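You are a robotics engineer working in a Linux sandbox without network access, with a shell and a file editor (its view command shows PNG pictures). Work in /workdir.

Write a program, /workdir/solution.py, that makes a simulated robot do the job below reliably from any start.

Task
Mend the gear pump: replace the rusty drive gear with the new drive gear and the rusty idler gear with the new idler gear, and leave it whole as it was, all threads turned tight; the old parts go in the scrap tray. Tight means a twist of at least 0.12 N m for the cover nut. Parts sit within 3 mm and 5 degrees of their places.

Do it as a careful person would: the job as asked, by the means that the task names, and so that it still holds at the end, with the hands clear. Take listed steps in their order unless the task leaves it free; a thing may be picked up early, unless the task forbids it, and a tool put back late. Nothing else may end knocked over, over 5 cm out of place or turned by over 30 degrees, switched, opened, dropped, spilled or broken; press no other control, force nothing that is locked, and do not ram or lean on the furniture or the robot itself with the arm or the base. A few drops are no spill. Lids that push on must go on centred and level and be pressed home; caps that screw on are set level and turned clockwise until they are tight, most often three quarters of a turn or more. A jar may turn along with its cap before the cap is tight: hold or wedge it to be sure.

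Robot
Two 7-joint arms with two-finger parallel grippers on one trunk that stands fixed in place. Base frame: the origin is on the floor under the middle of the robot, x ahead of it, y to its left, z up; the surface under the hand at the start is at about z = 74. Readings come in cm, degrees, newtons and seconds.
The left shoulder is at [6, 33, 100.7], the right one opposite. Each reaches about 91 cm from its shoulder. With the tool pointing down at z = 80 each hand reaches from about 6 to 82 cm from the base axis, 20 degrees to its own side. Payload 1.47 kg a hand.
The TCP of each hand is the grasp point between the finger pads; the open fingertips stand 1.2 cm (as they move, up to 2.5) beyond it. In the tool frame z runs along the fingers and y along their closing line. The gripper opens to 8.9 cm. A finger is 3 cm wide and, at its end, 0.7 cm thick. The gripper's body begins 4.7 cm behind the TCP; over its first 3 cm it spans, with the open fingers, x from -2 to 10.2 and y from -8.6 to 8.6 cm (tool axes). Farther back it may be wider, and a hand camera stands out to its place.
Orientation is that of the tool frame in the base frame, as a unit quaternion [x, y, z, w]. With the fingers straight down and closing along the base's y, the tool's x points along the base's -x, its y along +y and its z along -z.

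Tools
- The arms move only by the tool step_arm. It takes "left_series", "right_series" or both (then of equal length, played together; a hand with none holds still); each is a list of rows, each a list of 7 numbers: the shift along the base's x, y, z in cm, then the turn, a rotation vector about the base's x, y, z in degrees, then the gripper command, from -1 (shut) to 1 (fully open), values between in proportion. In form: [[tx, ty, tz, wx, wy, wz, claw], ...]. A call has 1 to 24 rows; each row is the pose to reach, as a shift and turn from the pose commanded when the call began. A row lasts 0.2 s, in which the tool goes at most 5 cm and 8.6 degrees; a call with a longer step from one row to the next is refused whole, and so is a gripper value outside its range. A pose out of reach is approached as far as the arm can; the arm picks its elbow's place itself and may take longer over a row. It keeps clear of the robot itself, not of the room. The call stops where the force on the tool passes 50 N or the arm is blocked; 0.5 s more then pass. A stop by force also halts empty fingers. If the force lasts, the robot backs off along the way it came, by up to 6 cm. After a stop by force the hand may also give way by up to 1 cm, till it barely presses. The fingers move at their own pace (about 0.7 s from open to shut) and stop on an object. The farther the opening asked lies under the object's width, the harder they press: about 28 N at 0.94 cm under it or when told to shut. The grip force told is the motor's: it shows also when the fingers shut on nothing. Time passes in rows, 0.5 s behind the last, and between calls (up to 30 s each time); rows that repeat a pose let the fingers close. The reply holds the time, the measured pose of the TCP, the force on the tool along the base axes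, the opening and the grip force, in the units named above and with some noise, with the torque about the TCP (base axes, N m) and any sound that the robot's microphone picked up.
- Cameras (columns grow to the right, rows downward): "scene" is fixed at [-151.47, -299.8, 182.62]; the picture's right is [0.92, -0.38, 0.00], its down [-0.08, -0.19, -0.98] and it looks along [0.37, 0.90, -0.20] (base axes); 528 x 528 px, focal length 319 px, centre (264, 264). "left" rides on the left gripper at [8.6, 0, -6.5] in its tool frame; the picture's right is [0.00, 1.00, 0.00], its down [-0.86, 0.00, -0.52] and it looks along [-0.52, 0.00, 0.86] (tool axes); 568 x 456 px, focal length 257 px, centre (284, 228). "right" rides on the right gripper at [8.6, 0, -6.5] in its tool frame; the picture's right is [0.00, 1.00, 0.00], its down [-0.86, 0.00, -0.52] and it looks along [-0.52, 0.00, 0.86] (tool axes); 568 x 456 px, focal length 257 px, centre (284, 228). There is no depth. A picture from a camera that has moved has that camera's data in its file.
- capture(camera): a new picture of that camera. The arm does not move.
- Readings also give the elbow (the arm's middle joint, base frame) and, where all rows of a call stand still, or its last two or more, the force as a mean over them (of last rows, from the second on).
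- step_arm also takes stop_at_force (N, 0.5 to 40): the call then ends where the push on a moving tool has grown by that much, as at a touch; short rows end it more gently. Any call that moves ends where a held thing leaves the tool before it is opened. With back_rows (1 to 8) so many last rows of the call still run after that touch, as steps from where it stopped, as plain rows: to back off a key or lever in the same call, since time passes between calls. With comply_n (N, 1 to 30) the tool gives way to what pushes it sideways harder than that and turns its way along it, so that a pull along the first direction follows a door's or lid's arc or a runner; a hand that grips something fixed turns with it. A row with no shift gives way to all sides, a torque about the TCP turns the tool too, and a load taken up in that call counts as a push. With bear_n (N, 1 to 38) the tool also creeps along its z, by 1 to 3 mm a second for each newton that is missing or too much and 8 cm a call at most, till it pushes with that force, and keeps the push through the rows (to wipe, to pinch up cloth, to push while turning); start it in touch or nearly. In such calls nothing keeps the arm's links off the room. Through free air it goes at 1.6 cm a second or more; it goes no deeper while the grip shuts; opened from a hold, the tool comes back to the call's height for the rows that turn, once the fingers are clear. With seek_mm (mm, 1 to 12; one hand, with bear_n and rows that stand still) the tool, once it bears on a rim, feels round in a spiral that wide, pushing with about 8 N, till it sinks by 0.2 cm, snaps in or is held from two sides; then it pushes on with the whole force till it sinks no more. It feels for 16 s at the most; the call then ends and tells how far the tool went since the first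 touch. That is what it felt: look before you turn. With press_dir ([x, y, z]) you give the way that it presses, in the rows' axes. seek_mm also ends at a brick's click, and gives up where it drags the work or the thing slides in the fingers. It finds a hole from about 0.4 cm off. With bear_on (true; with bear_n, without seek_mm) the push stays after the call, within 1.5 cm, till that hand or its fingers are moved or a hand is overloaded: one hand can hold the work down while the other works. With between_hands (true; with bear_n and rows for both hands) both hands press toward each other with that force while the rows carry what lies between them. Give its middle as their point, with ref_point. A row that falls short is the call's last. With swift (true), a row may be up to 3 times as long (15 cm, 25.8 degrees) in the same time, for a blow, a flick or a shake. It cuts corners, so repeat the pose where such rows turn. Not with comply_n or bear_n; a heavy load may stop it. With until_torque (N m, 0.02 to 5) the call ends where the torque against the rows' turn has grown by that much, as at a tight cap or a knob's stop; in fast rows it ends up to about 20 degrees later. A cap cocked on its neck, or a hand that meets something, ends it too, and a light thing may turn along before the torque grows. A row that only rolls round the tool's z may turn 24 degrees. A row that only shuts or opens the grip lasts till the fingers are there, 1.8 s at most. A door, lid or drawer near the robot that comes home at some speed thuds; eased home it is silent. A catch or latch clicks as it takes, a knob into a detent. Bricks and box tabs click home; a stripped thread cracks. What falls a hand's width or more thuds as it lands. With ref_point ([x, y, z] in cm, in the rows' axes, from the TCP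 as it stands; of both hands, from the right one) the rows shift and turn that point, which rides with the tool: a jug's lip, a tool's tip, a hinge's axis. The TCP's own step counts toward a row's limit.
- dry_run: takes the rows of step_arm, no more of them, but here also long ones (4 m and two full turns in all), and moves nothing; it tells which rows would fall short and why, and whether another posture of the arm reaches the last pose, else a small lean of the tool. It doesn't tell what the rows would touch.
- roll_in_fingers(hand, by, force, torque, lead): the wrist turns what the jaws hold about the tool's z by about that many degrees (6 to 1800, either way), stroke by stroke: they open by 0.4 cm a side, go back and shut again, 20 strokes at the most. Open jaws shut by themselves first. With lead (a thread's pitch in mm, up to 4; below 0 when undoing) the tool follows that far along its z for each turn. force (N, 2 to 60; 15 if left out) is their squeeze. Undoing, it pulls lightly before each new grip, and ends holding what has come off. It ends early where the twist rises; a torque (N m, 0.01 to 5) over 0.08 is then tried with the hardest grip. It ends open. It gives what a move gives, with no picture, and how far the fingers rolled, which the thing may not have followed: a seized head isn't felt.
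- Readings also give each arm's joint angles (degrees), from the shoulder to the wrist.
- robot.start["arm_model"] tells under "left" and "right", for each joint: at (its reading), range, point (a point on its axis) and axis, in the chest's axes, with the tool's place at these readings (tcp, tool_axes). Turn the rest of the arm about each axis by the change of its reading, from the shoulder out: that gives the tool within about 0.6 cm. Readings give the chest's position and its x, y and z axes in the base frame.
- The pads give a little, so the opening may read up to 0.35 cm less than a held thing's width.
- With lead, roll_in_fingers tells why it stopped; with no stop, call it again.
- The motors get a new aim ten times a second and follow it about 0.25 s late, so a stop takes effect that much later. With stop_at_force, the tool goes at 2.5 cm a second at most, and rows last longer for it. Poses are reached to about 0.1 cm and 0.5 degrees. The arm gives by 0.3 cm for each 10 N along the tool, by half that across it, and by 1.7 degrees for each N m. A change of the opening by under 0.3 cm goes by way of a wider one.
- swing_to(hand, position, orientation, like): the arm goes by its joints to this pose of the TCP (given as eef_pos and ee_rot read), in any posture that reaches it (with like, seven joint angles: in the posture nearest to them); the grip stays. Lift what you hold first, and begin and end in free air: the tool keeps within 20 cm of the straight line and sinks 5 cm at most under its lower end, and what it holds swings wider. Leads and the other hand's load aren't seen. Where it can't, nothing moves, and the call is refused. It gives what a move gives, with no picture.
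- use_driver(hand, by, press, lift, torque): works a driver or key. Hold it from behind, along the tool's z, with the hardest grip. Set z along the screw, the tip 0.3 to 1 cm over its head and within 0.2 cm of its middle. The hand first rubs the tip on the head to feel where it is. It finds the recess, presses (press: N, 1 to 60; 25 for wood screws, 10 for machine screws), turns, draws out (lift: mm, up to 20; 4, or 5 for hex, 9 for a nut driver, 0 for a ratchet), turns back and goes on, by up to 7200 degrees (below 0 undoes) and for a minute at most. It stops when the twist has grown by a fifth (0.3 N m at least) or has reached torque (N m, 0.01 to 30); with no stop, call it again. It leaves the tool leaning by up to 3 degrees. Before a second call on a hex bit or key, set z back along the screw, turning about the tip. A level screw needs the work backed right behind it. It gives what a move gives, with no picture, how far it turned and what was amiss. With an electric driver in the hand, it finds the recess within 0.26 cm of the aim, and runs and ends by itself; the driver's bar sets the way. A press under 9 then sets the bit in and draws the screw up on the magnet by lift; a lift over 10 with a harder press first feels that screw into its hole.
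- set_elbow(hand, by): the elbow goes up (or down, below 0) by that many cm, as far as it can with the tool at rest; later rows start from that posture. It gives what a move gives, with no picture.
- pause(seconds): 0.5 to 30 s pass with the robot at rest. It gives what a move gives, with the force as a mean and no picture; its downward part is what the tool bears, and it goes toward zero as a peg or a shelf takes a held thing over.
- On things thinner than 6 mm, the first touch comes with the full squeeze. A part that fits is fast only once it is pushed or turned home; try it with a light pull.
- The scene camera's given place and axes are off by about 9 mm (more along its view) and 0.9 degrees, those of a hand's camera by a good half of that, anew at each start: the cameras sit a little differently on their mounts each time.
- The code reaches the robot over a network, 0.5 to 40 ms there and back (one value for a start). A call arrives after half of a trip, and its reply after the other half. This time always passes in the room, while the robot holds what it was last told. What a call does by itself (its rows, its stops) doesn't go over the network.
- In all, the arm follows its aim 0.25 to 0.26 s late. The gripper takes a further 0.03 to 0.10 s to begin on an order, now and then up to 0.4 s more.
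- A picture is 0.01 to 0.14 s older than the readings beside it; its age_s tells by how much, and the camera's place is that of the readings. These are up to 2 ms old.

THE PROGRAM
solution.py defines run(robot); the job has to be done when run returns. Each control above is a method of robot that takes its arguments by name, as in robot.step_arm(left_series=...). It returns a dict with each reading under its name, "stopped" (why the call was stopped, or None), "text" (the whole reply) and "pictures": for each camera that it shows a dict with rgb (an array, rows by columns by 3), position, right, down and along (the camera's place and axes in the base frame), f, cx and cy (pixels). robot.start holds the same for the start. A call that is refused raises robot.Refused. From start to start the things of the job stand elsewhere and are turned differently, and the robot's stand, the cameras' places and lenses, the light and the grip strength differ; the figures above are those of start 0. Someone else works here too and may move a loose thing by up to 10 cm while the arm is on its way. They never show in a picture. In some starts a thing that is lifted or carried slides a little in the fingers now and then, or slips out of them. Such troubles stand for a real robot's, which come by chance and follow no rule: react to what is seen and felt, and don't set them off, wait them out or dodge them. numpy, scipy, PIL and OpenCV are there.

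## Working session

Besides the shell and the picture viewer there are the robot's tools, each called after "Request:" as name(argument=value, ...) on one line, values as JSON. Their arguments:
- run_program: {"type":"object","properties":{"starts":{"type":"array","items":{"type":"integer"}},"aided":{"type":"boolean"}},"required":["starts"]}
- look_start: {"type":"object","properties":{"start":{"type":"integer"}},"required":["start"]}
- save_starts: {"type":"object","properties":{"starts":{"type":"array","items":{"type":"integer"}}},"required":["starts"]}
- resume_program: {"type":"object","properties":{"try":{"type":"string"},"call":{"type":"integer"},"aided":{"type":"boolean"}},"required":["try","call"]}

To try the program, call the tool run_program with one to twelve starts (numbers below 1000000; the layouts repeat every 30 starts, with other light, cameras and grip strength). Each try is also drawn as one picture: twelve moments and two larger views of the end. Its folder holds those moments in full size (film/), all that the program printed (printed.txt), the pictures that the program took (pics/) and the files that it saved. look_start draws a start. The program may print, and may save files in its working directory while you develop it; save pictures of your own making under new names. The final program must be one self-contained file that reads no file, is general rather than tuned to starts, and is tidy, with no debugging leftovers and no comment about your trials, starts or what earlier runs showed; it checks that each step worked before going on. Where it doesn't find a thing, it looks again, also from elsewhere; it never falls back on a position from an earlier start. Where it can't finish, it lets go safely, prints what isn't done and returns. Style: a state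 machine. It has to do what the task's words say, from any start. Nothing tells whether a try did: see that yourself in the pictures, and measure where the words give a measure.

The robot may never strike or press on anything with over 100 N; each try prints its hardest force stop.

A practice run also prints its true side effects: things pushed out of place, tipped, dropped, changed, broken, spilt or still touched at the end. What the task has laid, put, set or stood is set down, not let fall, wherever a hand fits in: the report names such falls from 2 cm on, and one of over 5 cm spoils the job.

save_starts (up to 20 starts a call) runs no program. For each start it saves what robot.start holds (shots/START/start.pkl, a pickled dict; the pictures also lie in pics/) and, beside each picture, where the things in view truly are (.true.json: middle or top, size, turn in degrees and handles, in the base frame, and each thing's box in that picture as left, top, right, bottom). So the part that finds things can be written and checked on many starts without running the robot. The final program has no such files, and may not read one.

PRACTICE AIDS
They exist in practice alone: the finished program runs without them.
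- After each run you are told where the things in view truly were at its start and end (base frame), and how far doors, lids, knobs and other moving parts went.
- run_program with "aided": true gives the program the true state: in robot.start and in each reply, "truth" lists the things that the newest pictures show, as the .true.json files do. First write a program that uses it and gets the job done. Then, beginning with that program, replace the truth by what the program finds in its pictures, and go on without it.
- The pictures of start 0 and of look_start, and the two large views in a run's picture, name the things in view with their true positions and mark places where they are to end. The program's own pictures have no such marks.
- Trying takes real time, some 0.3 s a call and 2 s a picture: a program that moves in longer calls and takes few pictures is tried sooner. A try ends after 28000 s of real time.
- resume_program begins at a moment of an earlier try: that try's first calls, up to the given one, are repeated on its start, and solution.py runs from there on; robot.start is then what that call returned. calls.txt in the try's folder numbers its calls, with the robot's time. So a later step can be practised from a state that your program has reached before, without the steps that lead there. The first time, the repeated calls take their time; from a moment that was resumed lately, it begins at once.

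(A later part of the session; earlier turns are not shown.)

```bash
cd /workdir/dev; cat p6_job.py | sed -n 1,420p
```

```text
# -------------------------------------------------------- the state machine

TIGHT = 0.12
FIRST_TOUCH = {"drive": 2.9, "idler": 2.9, "plate": 4.6, "cover": 3.8, "nut": 1.4}
THREAD_START = 0.95


class Repair:
    """Each state is a method that does one step, checks it and returns the next state."""
    SEEN = 0.35
    PATIENCE = 8

    def __init__(self, robot):
        self.robot, self.scene = robot, Scene()
        readings = dict(robot.start)
        self.hands = self.left, self.right = [Hand(robot, side, readings) for side in ("left", "right")]
        self.views = [View(readings["pictures"][hand.side], hand.mount, hand.opening) for hand in self.hands]
        self.jobs, self.skipped, self.setbacks = None, [], 0
        self.dice = np.random.default_rng(0)

    def run(self, state):
        while state:
            try:
                state = state()
            except Exception as trouble:
                print(f"In {state.__name__}: {trouble}")
                self.setbacks += 1
                state = self.recover if self.setbacks <= self.PATIENCE else self.finish

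    @property
    def part(self):
        return self.jobs[0][0]

    @property
    def goal(self):
        return self.jobs[0][1]

    @property
    def holder(self):
        return next((hand for hand in self.hands if hand.part), None)

    def other(self, hand):
        return self.right if hand is self.left else self.left

    # -- getting about

    def go(self, hand, goal, then=()):
        """Travel to a pose by the lowest clear way; returns whether there is one."""
        scene, shape = self.scene, hand.shape(FULL_OPENING)
        needed = scene.gaps(shape, [hand.aim, goal]).clip(None, 1.8) - 0.2
        near = flat_distance(hand.aim[:3, 3], goal[:3, 3]) < 3 and np.linalg.norm(rotvec(goal @ inv(hand.aim))) < 10
        routes = [[]] if near else []
        for extra, pull in ((0, 0), (0, 6), (4, 0), (2, 12), (9, 3), (7, 12), (16, 16)):
            tops = [lifted(p, scene.rise_to_cruise(shape, p)) for p in (hand.aim, goal)]
            overs = [shifted(p, Z * extra + pull * unit((hand.shoulder - p[:3, 3]) * (1, 1, 0))) for p in tops]
            routes.append([tops[0], *overs, tops[1]])
        for route in routes:
            stations = [hand.aim, *route, goal]
            stations = [b for a, b in zip(stations, stations[1:]) if not np.allclose(a, b)] or [goal]
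            poses = hand.path(hand.aim, *stations)
            if (scene.gaps(shape, poses) >= needed).all() and hand.can_follow(poses + hand.path(goal, *then)):
                hand.asked = hand.asked if hand.part else FULL_OPENING
                hand.move(*stations)
                hand.raise_elbow()
                return True
        return False

    def approach(self, options):
        """Take the cheapest of some (cost, hand, hover pose, final pose, note) that can be reached.

        After repeated setbacks the choice is shuffled. The hand ends at the hover pose; returns it and the note.
        """
        shuffle = 0.7 * max(0, self.setbacks - 1)
        options = sorted((o for o in options if np.isfinite(o[0])), key=lambda o: o[0] + shuffle * self.dice.random())
        for fresh in (False, True):
            for hand in dict.fromkeys(o[1] for o in options):
                self.park(self.other(hand))
                if fresh:
                    self.park(hand, afresh=True)
                for _, _, hover, final, note in [o for o in options if o[1] is hand][:8]:
                    if self.go(hand, hover, then=[final]):
                        return hand, note
        raise NoWay("no hand has a clear way there")

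    def park(self, hand, afresh=False):
        """Take a hand out of the other's way, and sort out its posture if that has gone askew."""
        goal = hand.posed(np.array([42.0, 48.0 * hand.sign, self.scene.level + 31]), 0)
        high = hand.aim[2, 3] > goal[2, 3]
        if not hand.parked and not (afresh and high) and not self.go(hand, goal):
            hand.move(lifted(hand.aim, max(0.0, goal[2, 3] - hand.aim[2, 3])))
            afresh = True
        if afresh or abs(hand.read("joint angles")[2]) > 45:
            hand.untangle(goal)
        hand.parked = True

    def withdraw(self, hand):
        """Go straight up, away from whatever the fingers have been at. A load that is stuck stays behind."""
        rise = min(7.0, self.scene.rise_to_cruise(hand.shape(hand.asked), hand.aim))
        top = lifted(hand.aim, rise)
        if rise > 0.1 and hand.part and hand.feel(top, 15, pace=0.5):
            hand.release("lost")
        if rise > 0.1 and not hand.part:
            hand.move(top)

    def nearest_hand(self, spot):
        return min(self.hands, key=lambda h: flat_distance(spot, h.shoulder) - 12 * (h is self.left) + 5 * h.parked)

    # -- looking

    def peer(self, hand, target, distance, count):
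        """Pictures of a point from different sides."""
        views, shape = [], hand.shape(FULL_OPENING)
        tools = [backed(hand.posed(target, twist, leaning(target - hand.shoulder, lean)), distance + farther)
                 for twist in range(-135, 136, 30) for lean in (0, 15, 30) for farther in (0, 6)]
        costs = [self.scene.crowding(shape, [tool]) + np.linalg.norm(tool[:3, 3] - target) / 2 for tool in tools]
        for _ in range(count):
            sides = [view.camera[:3, 3] - target for view in views]
            apart = [min([40] + [angle_between((t @ CAMERA)[:3, 3] - target, side) for side in sides]) for t in tools]
            self.approach([(cost + hand.strain(t) - a / 5, hand, t, t, None) for cost, t, a in zip(costs, tools, apart)])
            views.append(hand.look())
        return views

    def overview(self, hand, x, y, twist=-140):
        """A picture from high over a point of the bench; the usual twist looks away from the robot."""
        tools = [hand.posed(np.array([x - back, y, self.scene.level + 28]), twist * hand.sign) for back in (0, 5, 10)]
        self.approach([(20 * k, hand, tool, tool, None) for k, tool in enumerate(tools)])
        return hand.look()

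    def sweep(self):
        """Pictures of the whole bench, from places that differ from one try to the next."""
        shift = 3.0 * (self.setbacks % 3)
        return [self.overview(hand, x + shift, y * hand.sign, twist)
                for hand in self.hands for x, y, twist in ((42, 25, -140), (42, 0, -140), (46, 12, 0))]

    def confirm(self, part, place, score):
        if score < part.least_agreement:
            part.where = "lost"
            raise Trouble(f"the {part.name} is not where it was")
        part.pose = place

    def sight(self, hand, part):
        """Check in a new picture that a loose part is where it is thought to be, and note just how it lies."""
        views, others = [hand.look()], self.scene.things(without=part)
        starts = [part.pose] + search(part.model, views, part.spins(part.pose), 1.2, 0.1, 1.5, others)[:2]
        self.confirm(part, *best_fit(part.model, views, starts, LEVEL, others))

    def fit_on_seat(self, views, part, near):
        starts = [lifted(place, height) for height in (0, -0.4, 0.4) for place in part.spins(near)]
        return best_fit(part.model, views, starts, SEATED, self.scene.things(without=part))

    def sight_fitted(self, hand, part):
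        """Check in a new picture that a part is in line with its seat; returns how high over it."""
        self.confirm(part, *self.fit_on_seat([hand.look()], part, part.pose))
        height = max(0.0, part.pose[2, 3] - part.seat[2, 3])
        part.pose = pose(part.seat[:3, 3] + Z * height, rot(Z * heading(part.pose[:3, 0])))
        return height

    def load_has_slid(self, hand):
        """Check in a new picture whether the held part has slid down or tilted between the pads."""
        view, part = hand.look(), hand.part
        pinch, closing = pose(apply(part.pose, hand.grip.pinch)), view.tool[:3, 1]
        level = unit(np.cross(closing, Z))
        pitched = [view.tool @ pinch @ pose(turn=rot(Y * a)) @ inv(pinch) @ part.pose for a in range(-28, 29, 7)]
        rough = search(part.model, [view], pitched, 1.5, 0.12, 1.5, plane=(np.cross(closing, level), 0.1 * level))
        spin = 0.5 + 6 * np.abs(part.pose[:3, 2]) * part.is_gear
        starts = [part.pose] + [inv(view.tool) @ p for p in rough[:3]]
        place, score = best_fit(part.model, [view], starts, (0.1, 0.05, 0.1, spin[0], 3.0, spin[2]), held=True)
        ends = [Z * z for z in (part.model.corners[:, 2].min(), 0)] if part.is_gear else part.model.corners
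        slid = score >= self.SEEN and np.linalg.norm(apply(place, ends) - apply(part.pose, ends), axis=1).max() > 0.33
        if slid:
            part.pose = place
        return slid

    def track(self, name, views):
        """Fit a loose fixture where it stood and where it may have been shifted to; returns the better fit."""
        old = self.scene.fixtures[name]
        same = fit(MODELS[name], views, old, LEVEL, (4, 3, 2, 2))
        shifted_to = home_in(MODELS[name], views, [nudged(old, np.r_[0, 0, 0, Z * a]) for a in range(-27, 28, 9)], 12)
        return shifted_to if shifted_to[1] > same[1] + 0.05 else same

    def tray_has_moved(self, hand):
        """Check in the hand's last picture where the tray stands; if that is in doubt, look with a free hand."""
        scene, old = self.scene, self.scene.fixtures["tray"]
        tray, score = self.track("tray", [hand.view])
        if score < self.SEEN or flat_distance(tray[:3, 3], old[:3, 3]) > 1.0:
            views = self.peer(self.other(hand) if hand.part else hand, old[:3, 3], 22, 2)
            tray, score = find_fixture("tray", views, old[:3, 3], 16)
            if score < 0.25:
                raise Trouble("the scrap tray is not to be seen")
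        return scene.move_fixture("tray", tray)

    def candidates(self, views, part, spot, radius):
        """The (kind, pose, agreement) of what looks most like the part on each surface near a spot."""
        scene, others = self.scene, self.scene.things()
        for height in scene.floors(spot, radius) if self.jobs else [0.0]:
            if part.is_gear:
                yield find_gear(views, spot + Z * height, radius, others)
            elif part.kind == "nut":
                yield part.kind, *find_nut(views, spot + Z * height, radius, others)
            elif height == 0:
                yield part.kind, *find_flat(part.model, views, spot, radius + 8, others)
        if self.jobs and scene.over_pump(spot, radius):
            for height in (0, 0.7, 1.4) if part.kind == "nut" else (0,):
                yield part.kind, *self.fit_on_seat(views, part, lifted(part.seat, height))
            if part.kind != "nut":
                yield part.kind, *find_cocked(part.model, views, [spun(part.seat, a) for a in (-10, 0, 10)], others)

    def examine(self, spot, radius, wanted):
        """Look closely round a spot on the bench; returns whether one of the wanted parts is there."""
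        scene = self.scene
        height = 7 if self.jobs and scene.over_pump(spot) else 4
        try:
            views = self.peer(self.nearest_hand(spot), spot + Z * height, 9 + radius, 3)
        except NoWay:
            return False
        self.views += views
        for name, reach in (("tray", 22), ("leaflet", 26)) if self.jobs else ():
            if flat_distance(spot, scene.fixtures[name][:3, 3]) < reach:
                place, score = self.track(name, views)
                if score > 0.42:
                    scene.move_fixture(name, place)
        for _ in range(3):
            part = self.identify(views, wanted[0], spot, radius)
            if part is None or part in wanted:
                return part is not None
            views = [view.apart_from([(part.model, part.pose)]) for view in views]
        return False

    def identify(self, views, sought, spot, radius):
        """Which of the parts that are like the sought one shows best near a spot, if any. Notes where it lies."""
        scene = self.scene
        for kind, place, score in sorted(self.candidates(views, sought, spot, radius), key=lambda c: -c[2]):
            least = 0.45 if scene.over_pump(place[:3, 3]) else sought.least_agreement
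            if score < least - 0.03 * min(sought.missed, 2):
                continue
            for part in scene.placed():
                if (np.abs((place - part.pose)[:3, 3]) < (0.7, 0.7, 0.4)).all():
                    return part
            adrift = ("lost", "loose", "tray") if sought.is_gear and self.jobs else ("lost",)
            parts = [p for p in scene.parts
                     if p.kind == kind and p.where in adrift and (not self.jobs or colour_fits(views, p, place))]
            if parts and (sought.is_flat or scene.could_rest(parts[0], place)):
                part = parts[0]
                if kind == "cover":
                    place = right_way_round(views, place)
                elif kind == "plate":
                    place = spun(place, 180 * (place[:3, 0] @ part.pose[:3, 0] < 0))
                part.pose = place
                part.where = scene.whereabouts(part)
                return part
        return None

    def clues(self, part):
        """Spots where a lost part may be, with radii; each is worked out only when those before have failed."""
        scene = self.scene
        last = np.r_[part.pose[:2, 3], scene.level]

        def suspects(views):
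            if part.is_flat:
                spots = [spot_flat(part.model, views, last, 35, scene.things())[:3, 3]]
            else:
                spots = strangers(views, scene.things(), scene.level, scene.inland)[:6]
            return [(spot, 2.5) for spot in sorted(spots, key=lambda s: flat_distance(s, last)) if self.within_reach(spot)]

        yield last, 4.0
        yield from suspects(self.views[-3:])[:3]
        yield from sorted(((p[:3, 3], 8.0) for p in (scene.pump, scene.fixtures["tray"])),
                          key=lambda clue: flat_distance(clue[0], last))
        yield from suspects(self.sweep())
        yield from ((apply(scene.fixtures["rack"], Y * y), 7.0) for y in (7, -7))

    def within_reach(self, spot):
        return min(flat_distance(spot, hand.shoulder) for hand in self.hands) < 78

    # -- states: finding things

    def find_pump(self):
        scene = self.scene
        found = [f for view in self.views for f in find_pump(view, scene.level)]
        for hand in self.hands:
            self.park(hand, afresh=True)
        if max([0] + [score for _, score in found]) < 0.62 or self.setbacks:
            self.views = self.sweep()
            found = [f for view in self.views for f in find_pump(view, scene.level)]
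        if not found:
            raise Trouble("the pump is not to be seen")
        scene.set_pump(max(found, key=lambda f: f[1])[0])
        return self.calibrate

    def calibrate(self):
        """Work out how each camera sits, and where exactly the pump stands."""
        scene = self.scene
        for hand in (self.right, self.left):
            x, y, _ = middle = scene.pump[:3, 3]
            wide = self.overview(hand, x - 6, y + 16 * hand.sign)
            views = self.peer(hand, middle + Z * 7, 12, 4) + [wide]
            pump, score = calibrate(views, scene.pump)
            if score < 0.5:
                raise Trouble(f"the {hand.side} camera's pictures don't agree with the pump")
            hand.mount.known = True
            scene.set_pump(pump)
            self.views = [wide] + self.views + views[:-1]
        return self.survey

    def survey(self):
        """Find the tray, the rack, the leaflet, the free bench and the new gears."""
        scene = self.scene
        if self.setbacks:
            self.views = self.sweep() + self.views[:4]
        scene.fixtures.clear()
        for name, offset in (("leaflet", 22 * X), ("tray", -5 * Y), ("rack", -5 * Y)):
            rest = [view.apart_from(scene.things()) for view in self.views[:6 if self.setbacks else 4]]
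            scene.fixtures[name], score = find_fixture(name, rest, scene.pump[:3, 3] + offset, 36)
            if score < 0.4 - 0.05 * self.setbacks:
                raise Trouble(f"the {name} is not to be seen")
        scene.bare = bare_bench(self.views, scene.level)
        scene.inland = inland(scene.bare)
        spots = [s for s in strangers(self.views, scene.things(), scene.level, scene.inland) if self.within_reach(s)][:6]
        for spot in sorted(spots[:2], key=lambda s: self.nearest_hand(s).parked) + spots[2:]:
            wanted = [gear for gear in scene.new if gear.where == "lost"]
            if wanted and all(flat_distance(spot, g.pose[:3, 3]) > 4 for g in scene.new if g not in wanted):
                self.examine(spot, 2.5, wanted)
        for gear in scene.new:
            gear.missed += gear.where == "lost"
        if any(gear.where == "lost" for gear in scene.new):
            raise Trouble("a new gear is not to be seen")
        for name in ("tray", "rack"):
            scene.fixtures[name], _ = fit(MODELS[name], self.views, scene.fixtures[name], LEVEL, (3, 2, 2))
        self.jobs = ([(part, "bench") for part in (*scene.nuts, scene.cover, scene.plate)]
                     + [(gear, "tray") for gear in scene.rusty]
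                     + [(part, "pump") for part in (*scene.new, scene.plate, scene.cover, *scene.nuts)])
        self.setbacks = 0
        return self.choose

    def hunt(self):
        """Find a part that has been moved or dropped: first round its last place, then all over the bench."""
        part, self.views = self.part, []
        if any(self.examine(spot, radius, [part]) for spot, radius in self.clues(part)):
            return self.choose
        part.missed += 1
        if self.goal == "tray" and part.missed > 1:
            self.skipped.append(self.jobs.pop(0))
            return self.choose
        raise Trouble(f"the {part.name} is not to be seen")

    # -- states: the work

    def choose(self):
        """Decide the next step from where the part in question is, and where it has to go."""
        while self.jobs and self.part.where == self.goal:
            self.jobs.pop(0)
            self.setbacks = 0
        if not self.jobs or self.setbacks > self.PATIENCE:
            return self.finish
        part, hand = self.part, self.holder
        if part.where == "lost":
            return self.hunt
        if part.kind == "nut" and part.where in ("pump", "stud"):
            return self.tighten if self.goal == "pump" else self.unscrew
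        if not hand:
            return self.pick_up
        hand.deliveries += 1
        if hand.deliveries > 5:
            return self.let_go
        if part.is_flat and not hand.grip.mounts:
            return self.hand_over
        if self.goal == "tray" and hand.deliveries <= 3:
            return self.scrap
        if self.goal == "pump" and hand.deliveries <= 2 and hand.grip.mounts and hand.serves(part.seat):
            return self.mount
        return self.set_aside

    def reach_for(self, part, hands, bias):
        """Bring the best hand over a part; returns the hand and its grip."""
        options = []
        for hand in hands:
            for grip in grips(part.kind):
                tool = part.pose @ grip.tool
                hover = lifted(tool, 5.5)
                cost = hand.strain(tool, hover) if tool[2, 2] < -0.4 else np.inf
                if np.isfinite(cost):
                    cost += self.scene.crowding(hand_points(grip.clear), [tool, lifted(tool, 2.5), hover])
                    options.append((cost + grip.cost + bias(hand, grip, tool), hand, hover, tool, grip))
        return self.approach(options)

    def close_in(self, hand, tool, opening):
        """Go down to a grip from over it, ready to stop at a touch."""
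        hand.asked = opening
        hand.move(lifted(tool, 4.5))
        if hand.feel(tool, 6, pace=0.45) and hand.tool[2, 3] > tool[2, 3] + 0.35:
            raise Trouble("the fingers met something on their way down")

    def tip_up(self, hand):
        """Raise a lying gear with its foot kept down, so that its weight doesn't turn it in the fingers."""
        gear = hand.part
        lying = hand.aim @ gear.pose
        angle, axis = angle_between(lying[:3, 2], Z) - 25, unit(np.cross(lying[:3, 2], Z))
        spot = np.r_[lying[:2, 3], apply(lying, gear.model.corners)[:, 2].min() + 0.1]
        tools = [resting(gear.model, rot(axis * angle * f) @ lying[:3, :3], spot) @ inv(gear.pose) for f in shares(angle / 5)]
        if angle > 10 and self.scene.gaps(hand_points(hand.grip.width), tools).min() > 0 and hand.can_follow(tools):
            hand.send(tools, stop_at_force=8)

    def pick_up(self):
        scene, part = self.scene, self.part

        def detour(hand, grip, tool):
            regrip = self.goal == "pump" and not (grip.mounts and hand.serves(part.seat))
            return np.inf if part.fumbled(tool) else 7 * regrip + 2.5 * (hand is self.right)

        for _ in range(3):
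            planned = part.pose
            try:
                hand, grip = self.reach_for(part, self.hands, detour)
            except NoWay:
                if part.where == "pump":
                    raise
                return self.drag
            if part.where != "pump":
                self.sight(hand, part)
```

```bash
cd /workdir/dev; cat p6_job.py | sed -n 420,720p
```

```text
                self.sight(hand, part)
            if np.linalg.norm((part.pose - planned)[:3, 3]) < 0.5:
                break
        lift = 5.0 if scene.over_pump(part.pose[:3, 3]) else 1.0
        try:
            self.close_in(hand, part.pose @ grip.tool, grip.clear)
            hand.take(part, grip, part.pose)
        except Trouble:
            if part.where != "pump":
                part.fumbles.append(part.pose @ grip.tool)
                part.where = "lost"
            raise
        if part.is_gear and grip.mounts:
            self.tip_up(hand)
        if hand.feel(lifted(hand.aim, lift), 15, pace=0.5):
            raise Trouble(f"the {part.name} does not lift")
        return self.choose

    def drag(self):
        """Draw a part that no grip can get at into the open, under the shut fingertips."""
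        scene, part, shape = self.scene, self.part, hand_points(0.0)
        corners = apply(part.pose, part.model.corners)
        top = np.r_[part.middle[:2], max(c[2] for c in corners if flat_distance(c, part.middle) < 3.6)]
        part.where, part.fumbles, options = "lost", [], []
        for (cost, way), hand, twist, lean in product(scene.drags(part), self.hands, range(-135, 136, 30), (0, 20)):
            tool = backed(hand.posed(top + Z * 0.4, twist, leaning(-way, lean)), fingertip(0.0))
            tools = [tool, shifted(tool, way), lifted(tool, 6.5)]
            options.append((cost + hand.strain(*tools) + scene.crowding(shape, tools), hand, tools[2], tool, (tool, way)))
        hand, (tool, way) = self.approach(options)
        hand.set_fingers(0.0)
        if hand.feel(lifted(tool, 1.0), 5, pace=0.5) or hand.feel(lifted(tool, -1.5), 3, pace=0.25):
            hand.slide(way, 7)
            part.pose = shifted(part.pose, (hand.tool - tool)[:3, 3] * (1, 1, 0))
        self.withdraw(hand)
        raise Trouble(f"the {part.name} was out of the fingers' reach, and has been dragged")

    def carry_over(self, hand, places):
        """Bring the held part over the best of the (cost, pose) that places() offers; returns that pose."""
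        scene = self.scene
        for _ in range(3):
            shape, body, options = hand.shape(None), hand_points(hand.grip.clear), []
            for cost, place in places():
                tool = place @ inv(hand.part.pose)
                hover = lifted(tool, scene.rise_to_cruise(shape, tool))
                cost += hand.strain(tool, hover)
                if np.isfinite(cost):
                    fingers_first = np.clip(scene.level + 0.15 - apply(tool, body)[:, 2].min(), 0.1, 0.9)
                    cost += scene.crowding(body, [lifted(tool, h) for h in (fingers_first, 3, 6)] + [hover])
                    options.append((cost, hand, hover, tool, place))
            _, place = self.approach(options)
            if not self.load_has_slid(hand):
                break
        return place

    def put_down(self, hand, place, where):
        """Lower the held part from right over a place until it rests there, and let go."""
        part = hand.part
        tool = place @ inv(part.pose)
        touched = hand.feel(lifted(tool, 1.5), 5, pace=0.5) or hand.feel(lifted(tool, -2.5), 3, pace=0.25)
        off = abs(hand.tool[2, 3] - tool[2, 3])
        if not touched or off > 0.8 + 1.4 * (hand.deliveries - 1):
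            self.scene.bare[np.linalg.norm(bench_grid(place[2, 3]) - place[:3, 3], axis=2) < 5] = 0
            raise Trouble(f"the {part.name} did not come to rest where it should")
        hand.release(where if off < 0.8 else "lost")
        part.pose = lifted(part.pose, place[2, 3] - part.pose[2, 3])
        self.withdraw(hand)

    def set_aside(self):
        """Set the held part down on bare bench within the left hand's reach, as upright as the grip allows."""
        scene, hand, part = self.scene, self.holder, self.part
        tilts = {0: 0.0, 90: 6.0} if part.is_gear else {0: 0.0, 26: 3.0} if part.kind == "nut" else {0: 0.0}

        def next_grip(place):
            tools = sorted((place @ g.tool for g in grips(part.kind) if g.mounts), key=lambda tool: tool[2, 2])[:2]
            return min(9, *(self.left.strain(t) + scene.crowding(hand_points(2.9), [t]) for t in tools))

        def places():
            for tilt, penalty in tilts.items():
                for turn in part.turns(tilt):
                    for cost, place in scene.free_places(part, turn, (hand.shoulder, self.left.shoulder)):
                        yield cost + penalty + (next_grip(place) if tilt == 90 else 0), place

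        place = self.carry_over(hand, places)
        self.put_down(hand, place, "bench" if self.goal == "bench" and place[2, 2] > 0.99 else "lost")
        if self.goal != "bench":
            self.setbacks += 1
        return self.choose

    def let_go(self):
        """As a last resort, lower the held part just as it hangs until it rests, on bare bench if there is a way."""
        scene, hand, part = self.scene, self.holder, self.part
        for _, place in scene.free_places(part, (hand.aim @ part.pose)[:3, :3], [hand.shoulder]):
            if self.go(hand, lifted(place @ inv(part.pose), CRUISE_Z)):
                break
        hand.feel(lifted(hand.aim, scene.level - hand.aim[2, 3]), 4, pace=0.5)
        hand.release("lost")
        self.withdraw(hand)
        return self.choose

    def meetings(self, giver, taker):
        """The ways for the hands to meet in the air between them, as options for the one that holds the cover."""
        cover, by_end = giver.part, giver.grip.width == COVER_H
        for x, yaw, pitch in product((38, 45), range(0, 360, 20), (-135, -45, 45, 135)):
            place = pose((x, 0, self.scene.level + 21), rot(Z * yaw) @ rot(X * pitch))
            giving = place @ inv(cover.pose)
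            for grip in [g for g in grips("cover") if g.mounts] if by_end else END_GRIPS:
                taking = place @ grip.tool
                cost = grip.cost + giver.strain(giving) + taker.strain(taking, backed(taking, 8))
                if np.isfinite(cost) and giver.sign * giving[1, 2] < -0.4 and taker.sign * taking[1, 2] < -0.4:
                    apart = cdist(apply(giving, hand_points(giver.grip.width)), apply(taking, hand_points(grip.clear)))
                    if apart.min() > 2.5:
                        yield cost + self.scene.crowding(giver.shape(None), [giving]), giver, giving, giving, grip

    def hand_over(self):
        """Right the upturned cover in two passes: the other hand takes it by an end, and gives it back top up."""
        giver, cover = self.holder, self.part
        taker = self.other(giver)
        _, grip = self.approach(list(self.meetings(giver, taker)))
        self.load_has_slid(giver)
        lying = giver.tool @ cover.pose
        tool = lying @ grip.tool
        if not self.go(taker, backed(tool, 8), then=[tool]):
            raise NoWay("the hands can't meet")
        try:
            taker.asked = grip.clear
            taker.move(backed(tool, 4.5))
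            if taker.feel(tool, 6, pace=0.45):
                raise Trouble("the fingers met something on their way in")
            taker.take(cover, grip, lying)
            giver.part = None
            giver.set_fingers(giver.grip.clear)
        finally:
            empty = giver if taker.part else taker
            empty.move(backed(empty.aim, 8))
        if grip.mounts:
            cover.pose = inv(taker.tool) @ right_way_round([taker.look()], taker.tool @ cover.pose)
        return self.choose

    def scrap(self):
        """Lay the held gear down in the tray."""
        scene, hand, gear = self.scene, self.holder, self.part

        def places():
            return [(cost + max(0, 66 - tilt) / 8, place) for tilt in (48, 58, 66, 90)
                    for turn in gear.turns(tilt) for cost, place in scene.tray_places(gear, turn)]

        place = self.carry_over(hand, places)
        if self.tray_has_moved(hand) or hand.parked:
            place = self.carry_over(hand, places)
        self.put_down(hand, place, "tray")
        hand.look()
        if self.tray_has_moved(hand):
            gear.where = "lost"
        return self.choose

    def lower_home(self, hand, tool):
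        """Lower the held part until the tool is at this pose, feeling for the way in; returns whether it got there."""
        part = hand.part
        home = THREAD_START + 0.25 if part.kind == "nut" else 0.4
        if hand.feel(lifted(tool, FIRST_TOUCH[part.kind] + 0.8), 5, pace=0.5):
            return False
        for _ in range(5):
            height = hand.tool[2, 3] - tool[2, 3]
            if height > home and not hand.feel(lifted(hand.aim, home - 1.2 - height), 4):
                return False
            if hand.tool[2, 3] - tool[2, 3] > home:
                hand.seek(6 if part.is_flat else 8)
            elif part.kind != "nut" or hand.feel(lifted(hand.aim, 0.9), 4, pace=0.15):
                return True
        return False

    def mount(self):
        """Fit the held part into or onto the pump."""
        scene, hand, part = self.scene, self.holder, self.part
        seat = self.carry_over(hand, lambda: [(0.0, seat) for seat in scene.seats(part)])
        if not self.lower_home(hand, seat @ inv(part.pose)):
            raise Trouble(f"the {part.name} does not go home")
        if part.kind == "nut":
            hand.release("stud")
            part.pose = pose(seat[:3, 3] + Z * THREAD_START, rot(Z * heading(part.pose[:3, 0])))
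            return self.choose
        hand.release("pump")
        part.pose = seat
        self.withdraw(hand)
        if self.sight_fitted(hand, part) > 0.35:
            part.where = "lost"
            raise Trouble(f"the {part.name} is not down on its seat")
        part.pose[2, 3] = seat[2, 3]
        return self.choose

    def grip_nut(self, way):
        """Shut the left hand's fingers on a nut on its stud, for turning it up (1) or down (-1)."""
        nut = self.part
        for hand in self.hands:
            self.withdraw(hand)

        def wound_back(hand, _, tool):
            return way * hand.twist_and_lean(tool)[0] / 20 if tool[2, 2] < -0.99 else np.inf

        hand, grip = self.reach_for(nut, [self.left], wound_back)
        self.sight_fitted(hand, nut)
        self.close_in(hand, nut.pose @ grip.tool, grip.clear)
        self.regrip(hand, nut, grip, hand.twist_and_lean(hand.aim)[0])
        return hand, grip

    def stroke(self, hand, nut, to_twist, pace=ROW_ROLL, pull=0.0, **options):
        """Turn the gripped nut along its thread until the wrist has this twist; returns whether that was stopped."""
        start, angle = hand.aim, to_twist - hand.twist_and_lean(hand.aim)[0]
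        rise = max(PITCH * angle / 360, nut.seat[2, 3] - nut.pose[2, 3])
        poses = [lifted(spun(start, -angle * f), rise * f) for f in shares(abs(angle) / pace)]
        poses += [lifted(poses[-1], pull)] * (3 if pull else 0)
        stopped = any(hand.send(poses[k:k + 24], **options) for k in range(0, len(poses), 24))
        turned = hand.twist_and_lean(hand.aim)[0] - to_twist + angle
        nut.pose = lifted(spun(nut.pose, turned), rise * turned / angle)
        return stopped

    def regrip(self, hand, nut, grip, twist):
        """Open, roll by whole faces of the nut to about this twist, and shut again."""
        rise = nut.pose[2, 3] + grip.tool[2, 3] - hand.aim[2, 3]
        angle = 60 * round((twist - hand.twist_and_lean(hand.aim)[0]) / 60)
        poses = [lifted(spun(hand.aim, -angle * f), rise * f) for f in (0, *shares(abs(angle) / ROW_ROLL))]
        hand.send(poses + poses[-1:], [grip.clear] * len(poses) + [0.0])
        if abs(hand.opening - grip.width) > 0.35:
            nut.where = "lost"
            raise Trouble("the fingers missed the nut")

    def unscrew(self):
        nut = self.part
        hand, grip = self.grip_nut(1)
        nut.where = "stud"
        for _ in range(14):
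            if self.stroke(hand, nut, TWIST_LIMIT, pull=0.25):
                raise Trouble("the nut does not turn")
            if hand.force[2] > -1.5:
                top = hand.aim
                if not hand.feel(lifted(top, 1.2), 5):
                    hand.take(nut, grip, hand.tool @ inv(grip.tool))
                    return self.choose
                hand.move(top)
            self.regrip(hand, nut, grip, -TWIST_LIMIT)
        raise Trouble("the nut does not come off")

    def tighten(self):
        """Run the nut down until it bites, then draw it up in small steps to twice the twist that is asked."""
        nut = self.part
        hand, grip = self.grip_nut(-1)
        for _ in range(14):
            slow = nut.pose[2, 3] - nut.seat[2, 3] < 0.2
            if self.stroke(hand, nut, -TWIST_LIMIT, 8 if slow else ROW_ROLL, until_torque=0.15):
                break
            self.regrip(hand, nut, grip, TWIST_LIMIT)
        else:
            raise Trouble("the nut does not get tight")
        twists = [0.0]
        while np.mean(twists[-2:]) < 2 * TIGHT and len(twists) < 14:
            hand.send([spun(hand.aim, 2.5)])
            nut.pose = spun(nut.pose, -2.5)
            twists.append(hand.read("wrist_torque")[2])
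        hand.set_fingers(grip.clear)
        self.withdraw(hand)
        if self.sight_fitted(hand, nut) > 0.25 or np.mean(twists[-2:]) < 2 * TIGHT:
            raise Trouble("the nut is not tight on the cover")
        nut.where = "pump"
        return self.choose

    # -- states: trouble and the end

    def recover(self):
        """Get the hands clear, then go on from what is known."""
        for hand in self.hands:
            if not hand.parked:
                if not hand.part and hand.asked < 1:
                    hand.set_fingers(3.2)
                self.withdraw(hand)
        if self.jobs is not None:
            return self.choose
        return self.survey if self.left.mount.known else self.find_pump

    def finish(self):
        """Leave nothing in the hands, take them clear of the work and tell how things stand."""
        undone = self.skipped + (self.jobs or [])
        steps = [self.recover, lambda: self.holder and self.set_aside(), lambda: self.holder and self.let_go(),
                 lambda: self.park(self.left), lambda: self.park(self.right)]
        for step in steps:
            try:
                step()
            except Exception as trouble:
                print(f"In finish: {trouble}")
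        if self.jobs is None:
            print("Not done: the things of the job were not all found, so the pump is as it was.")
        elif undone:
            print("Not done: " + "; ".join(f"{part.name} to the {goal}" for part, goal in undone) + ".")
        else:
            print("The pump is mended.")


def run(robot):
    repair = Repair(robot)
    repair.run(repair.find_pump)
```

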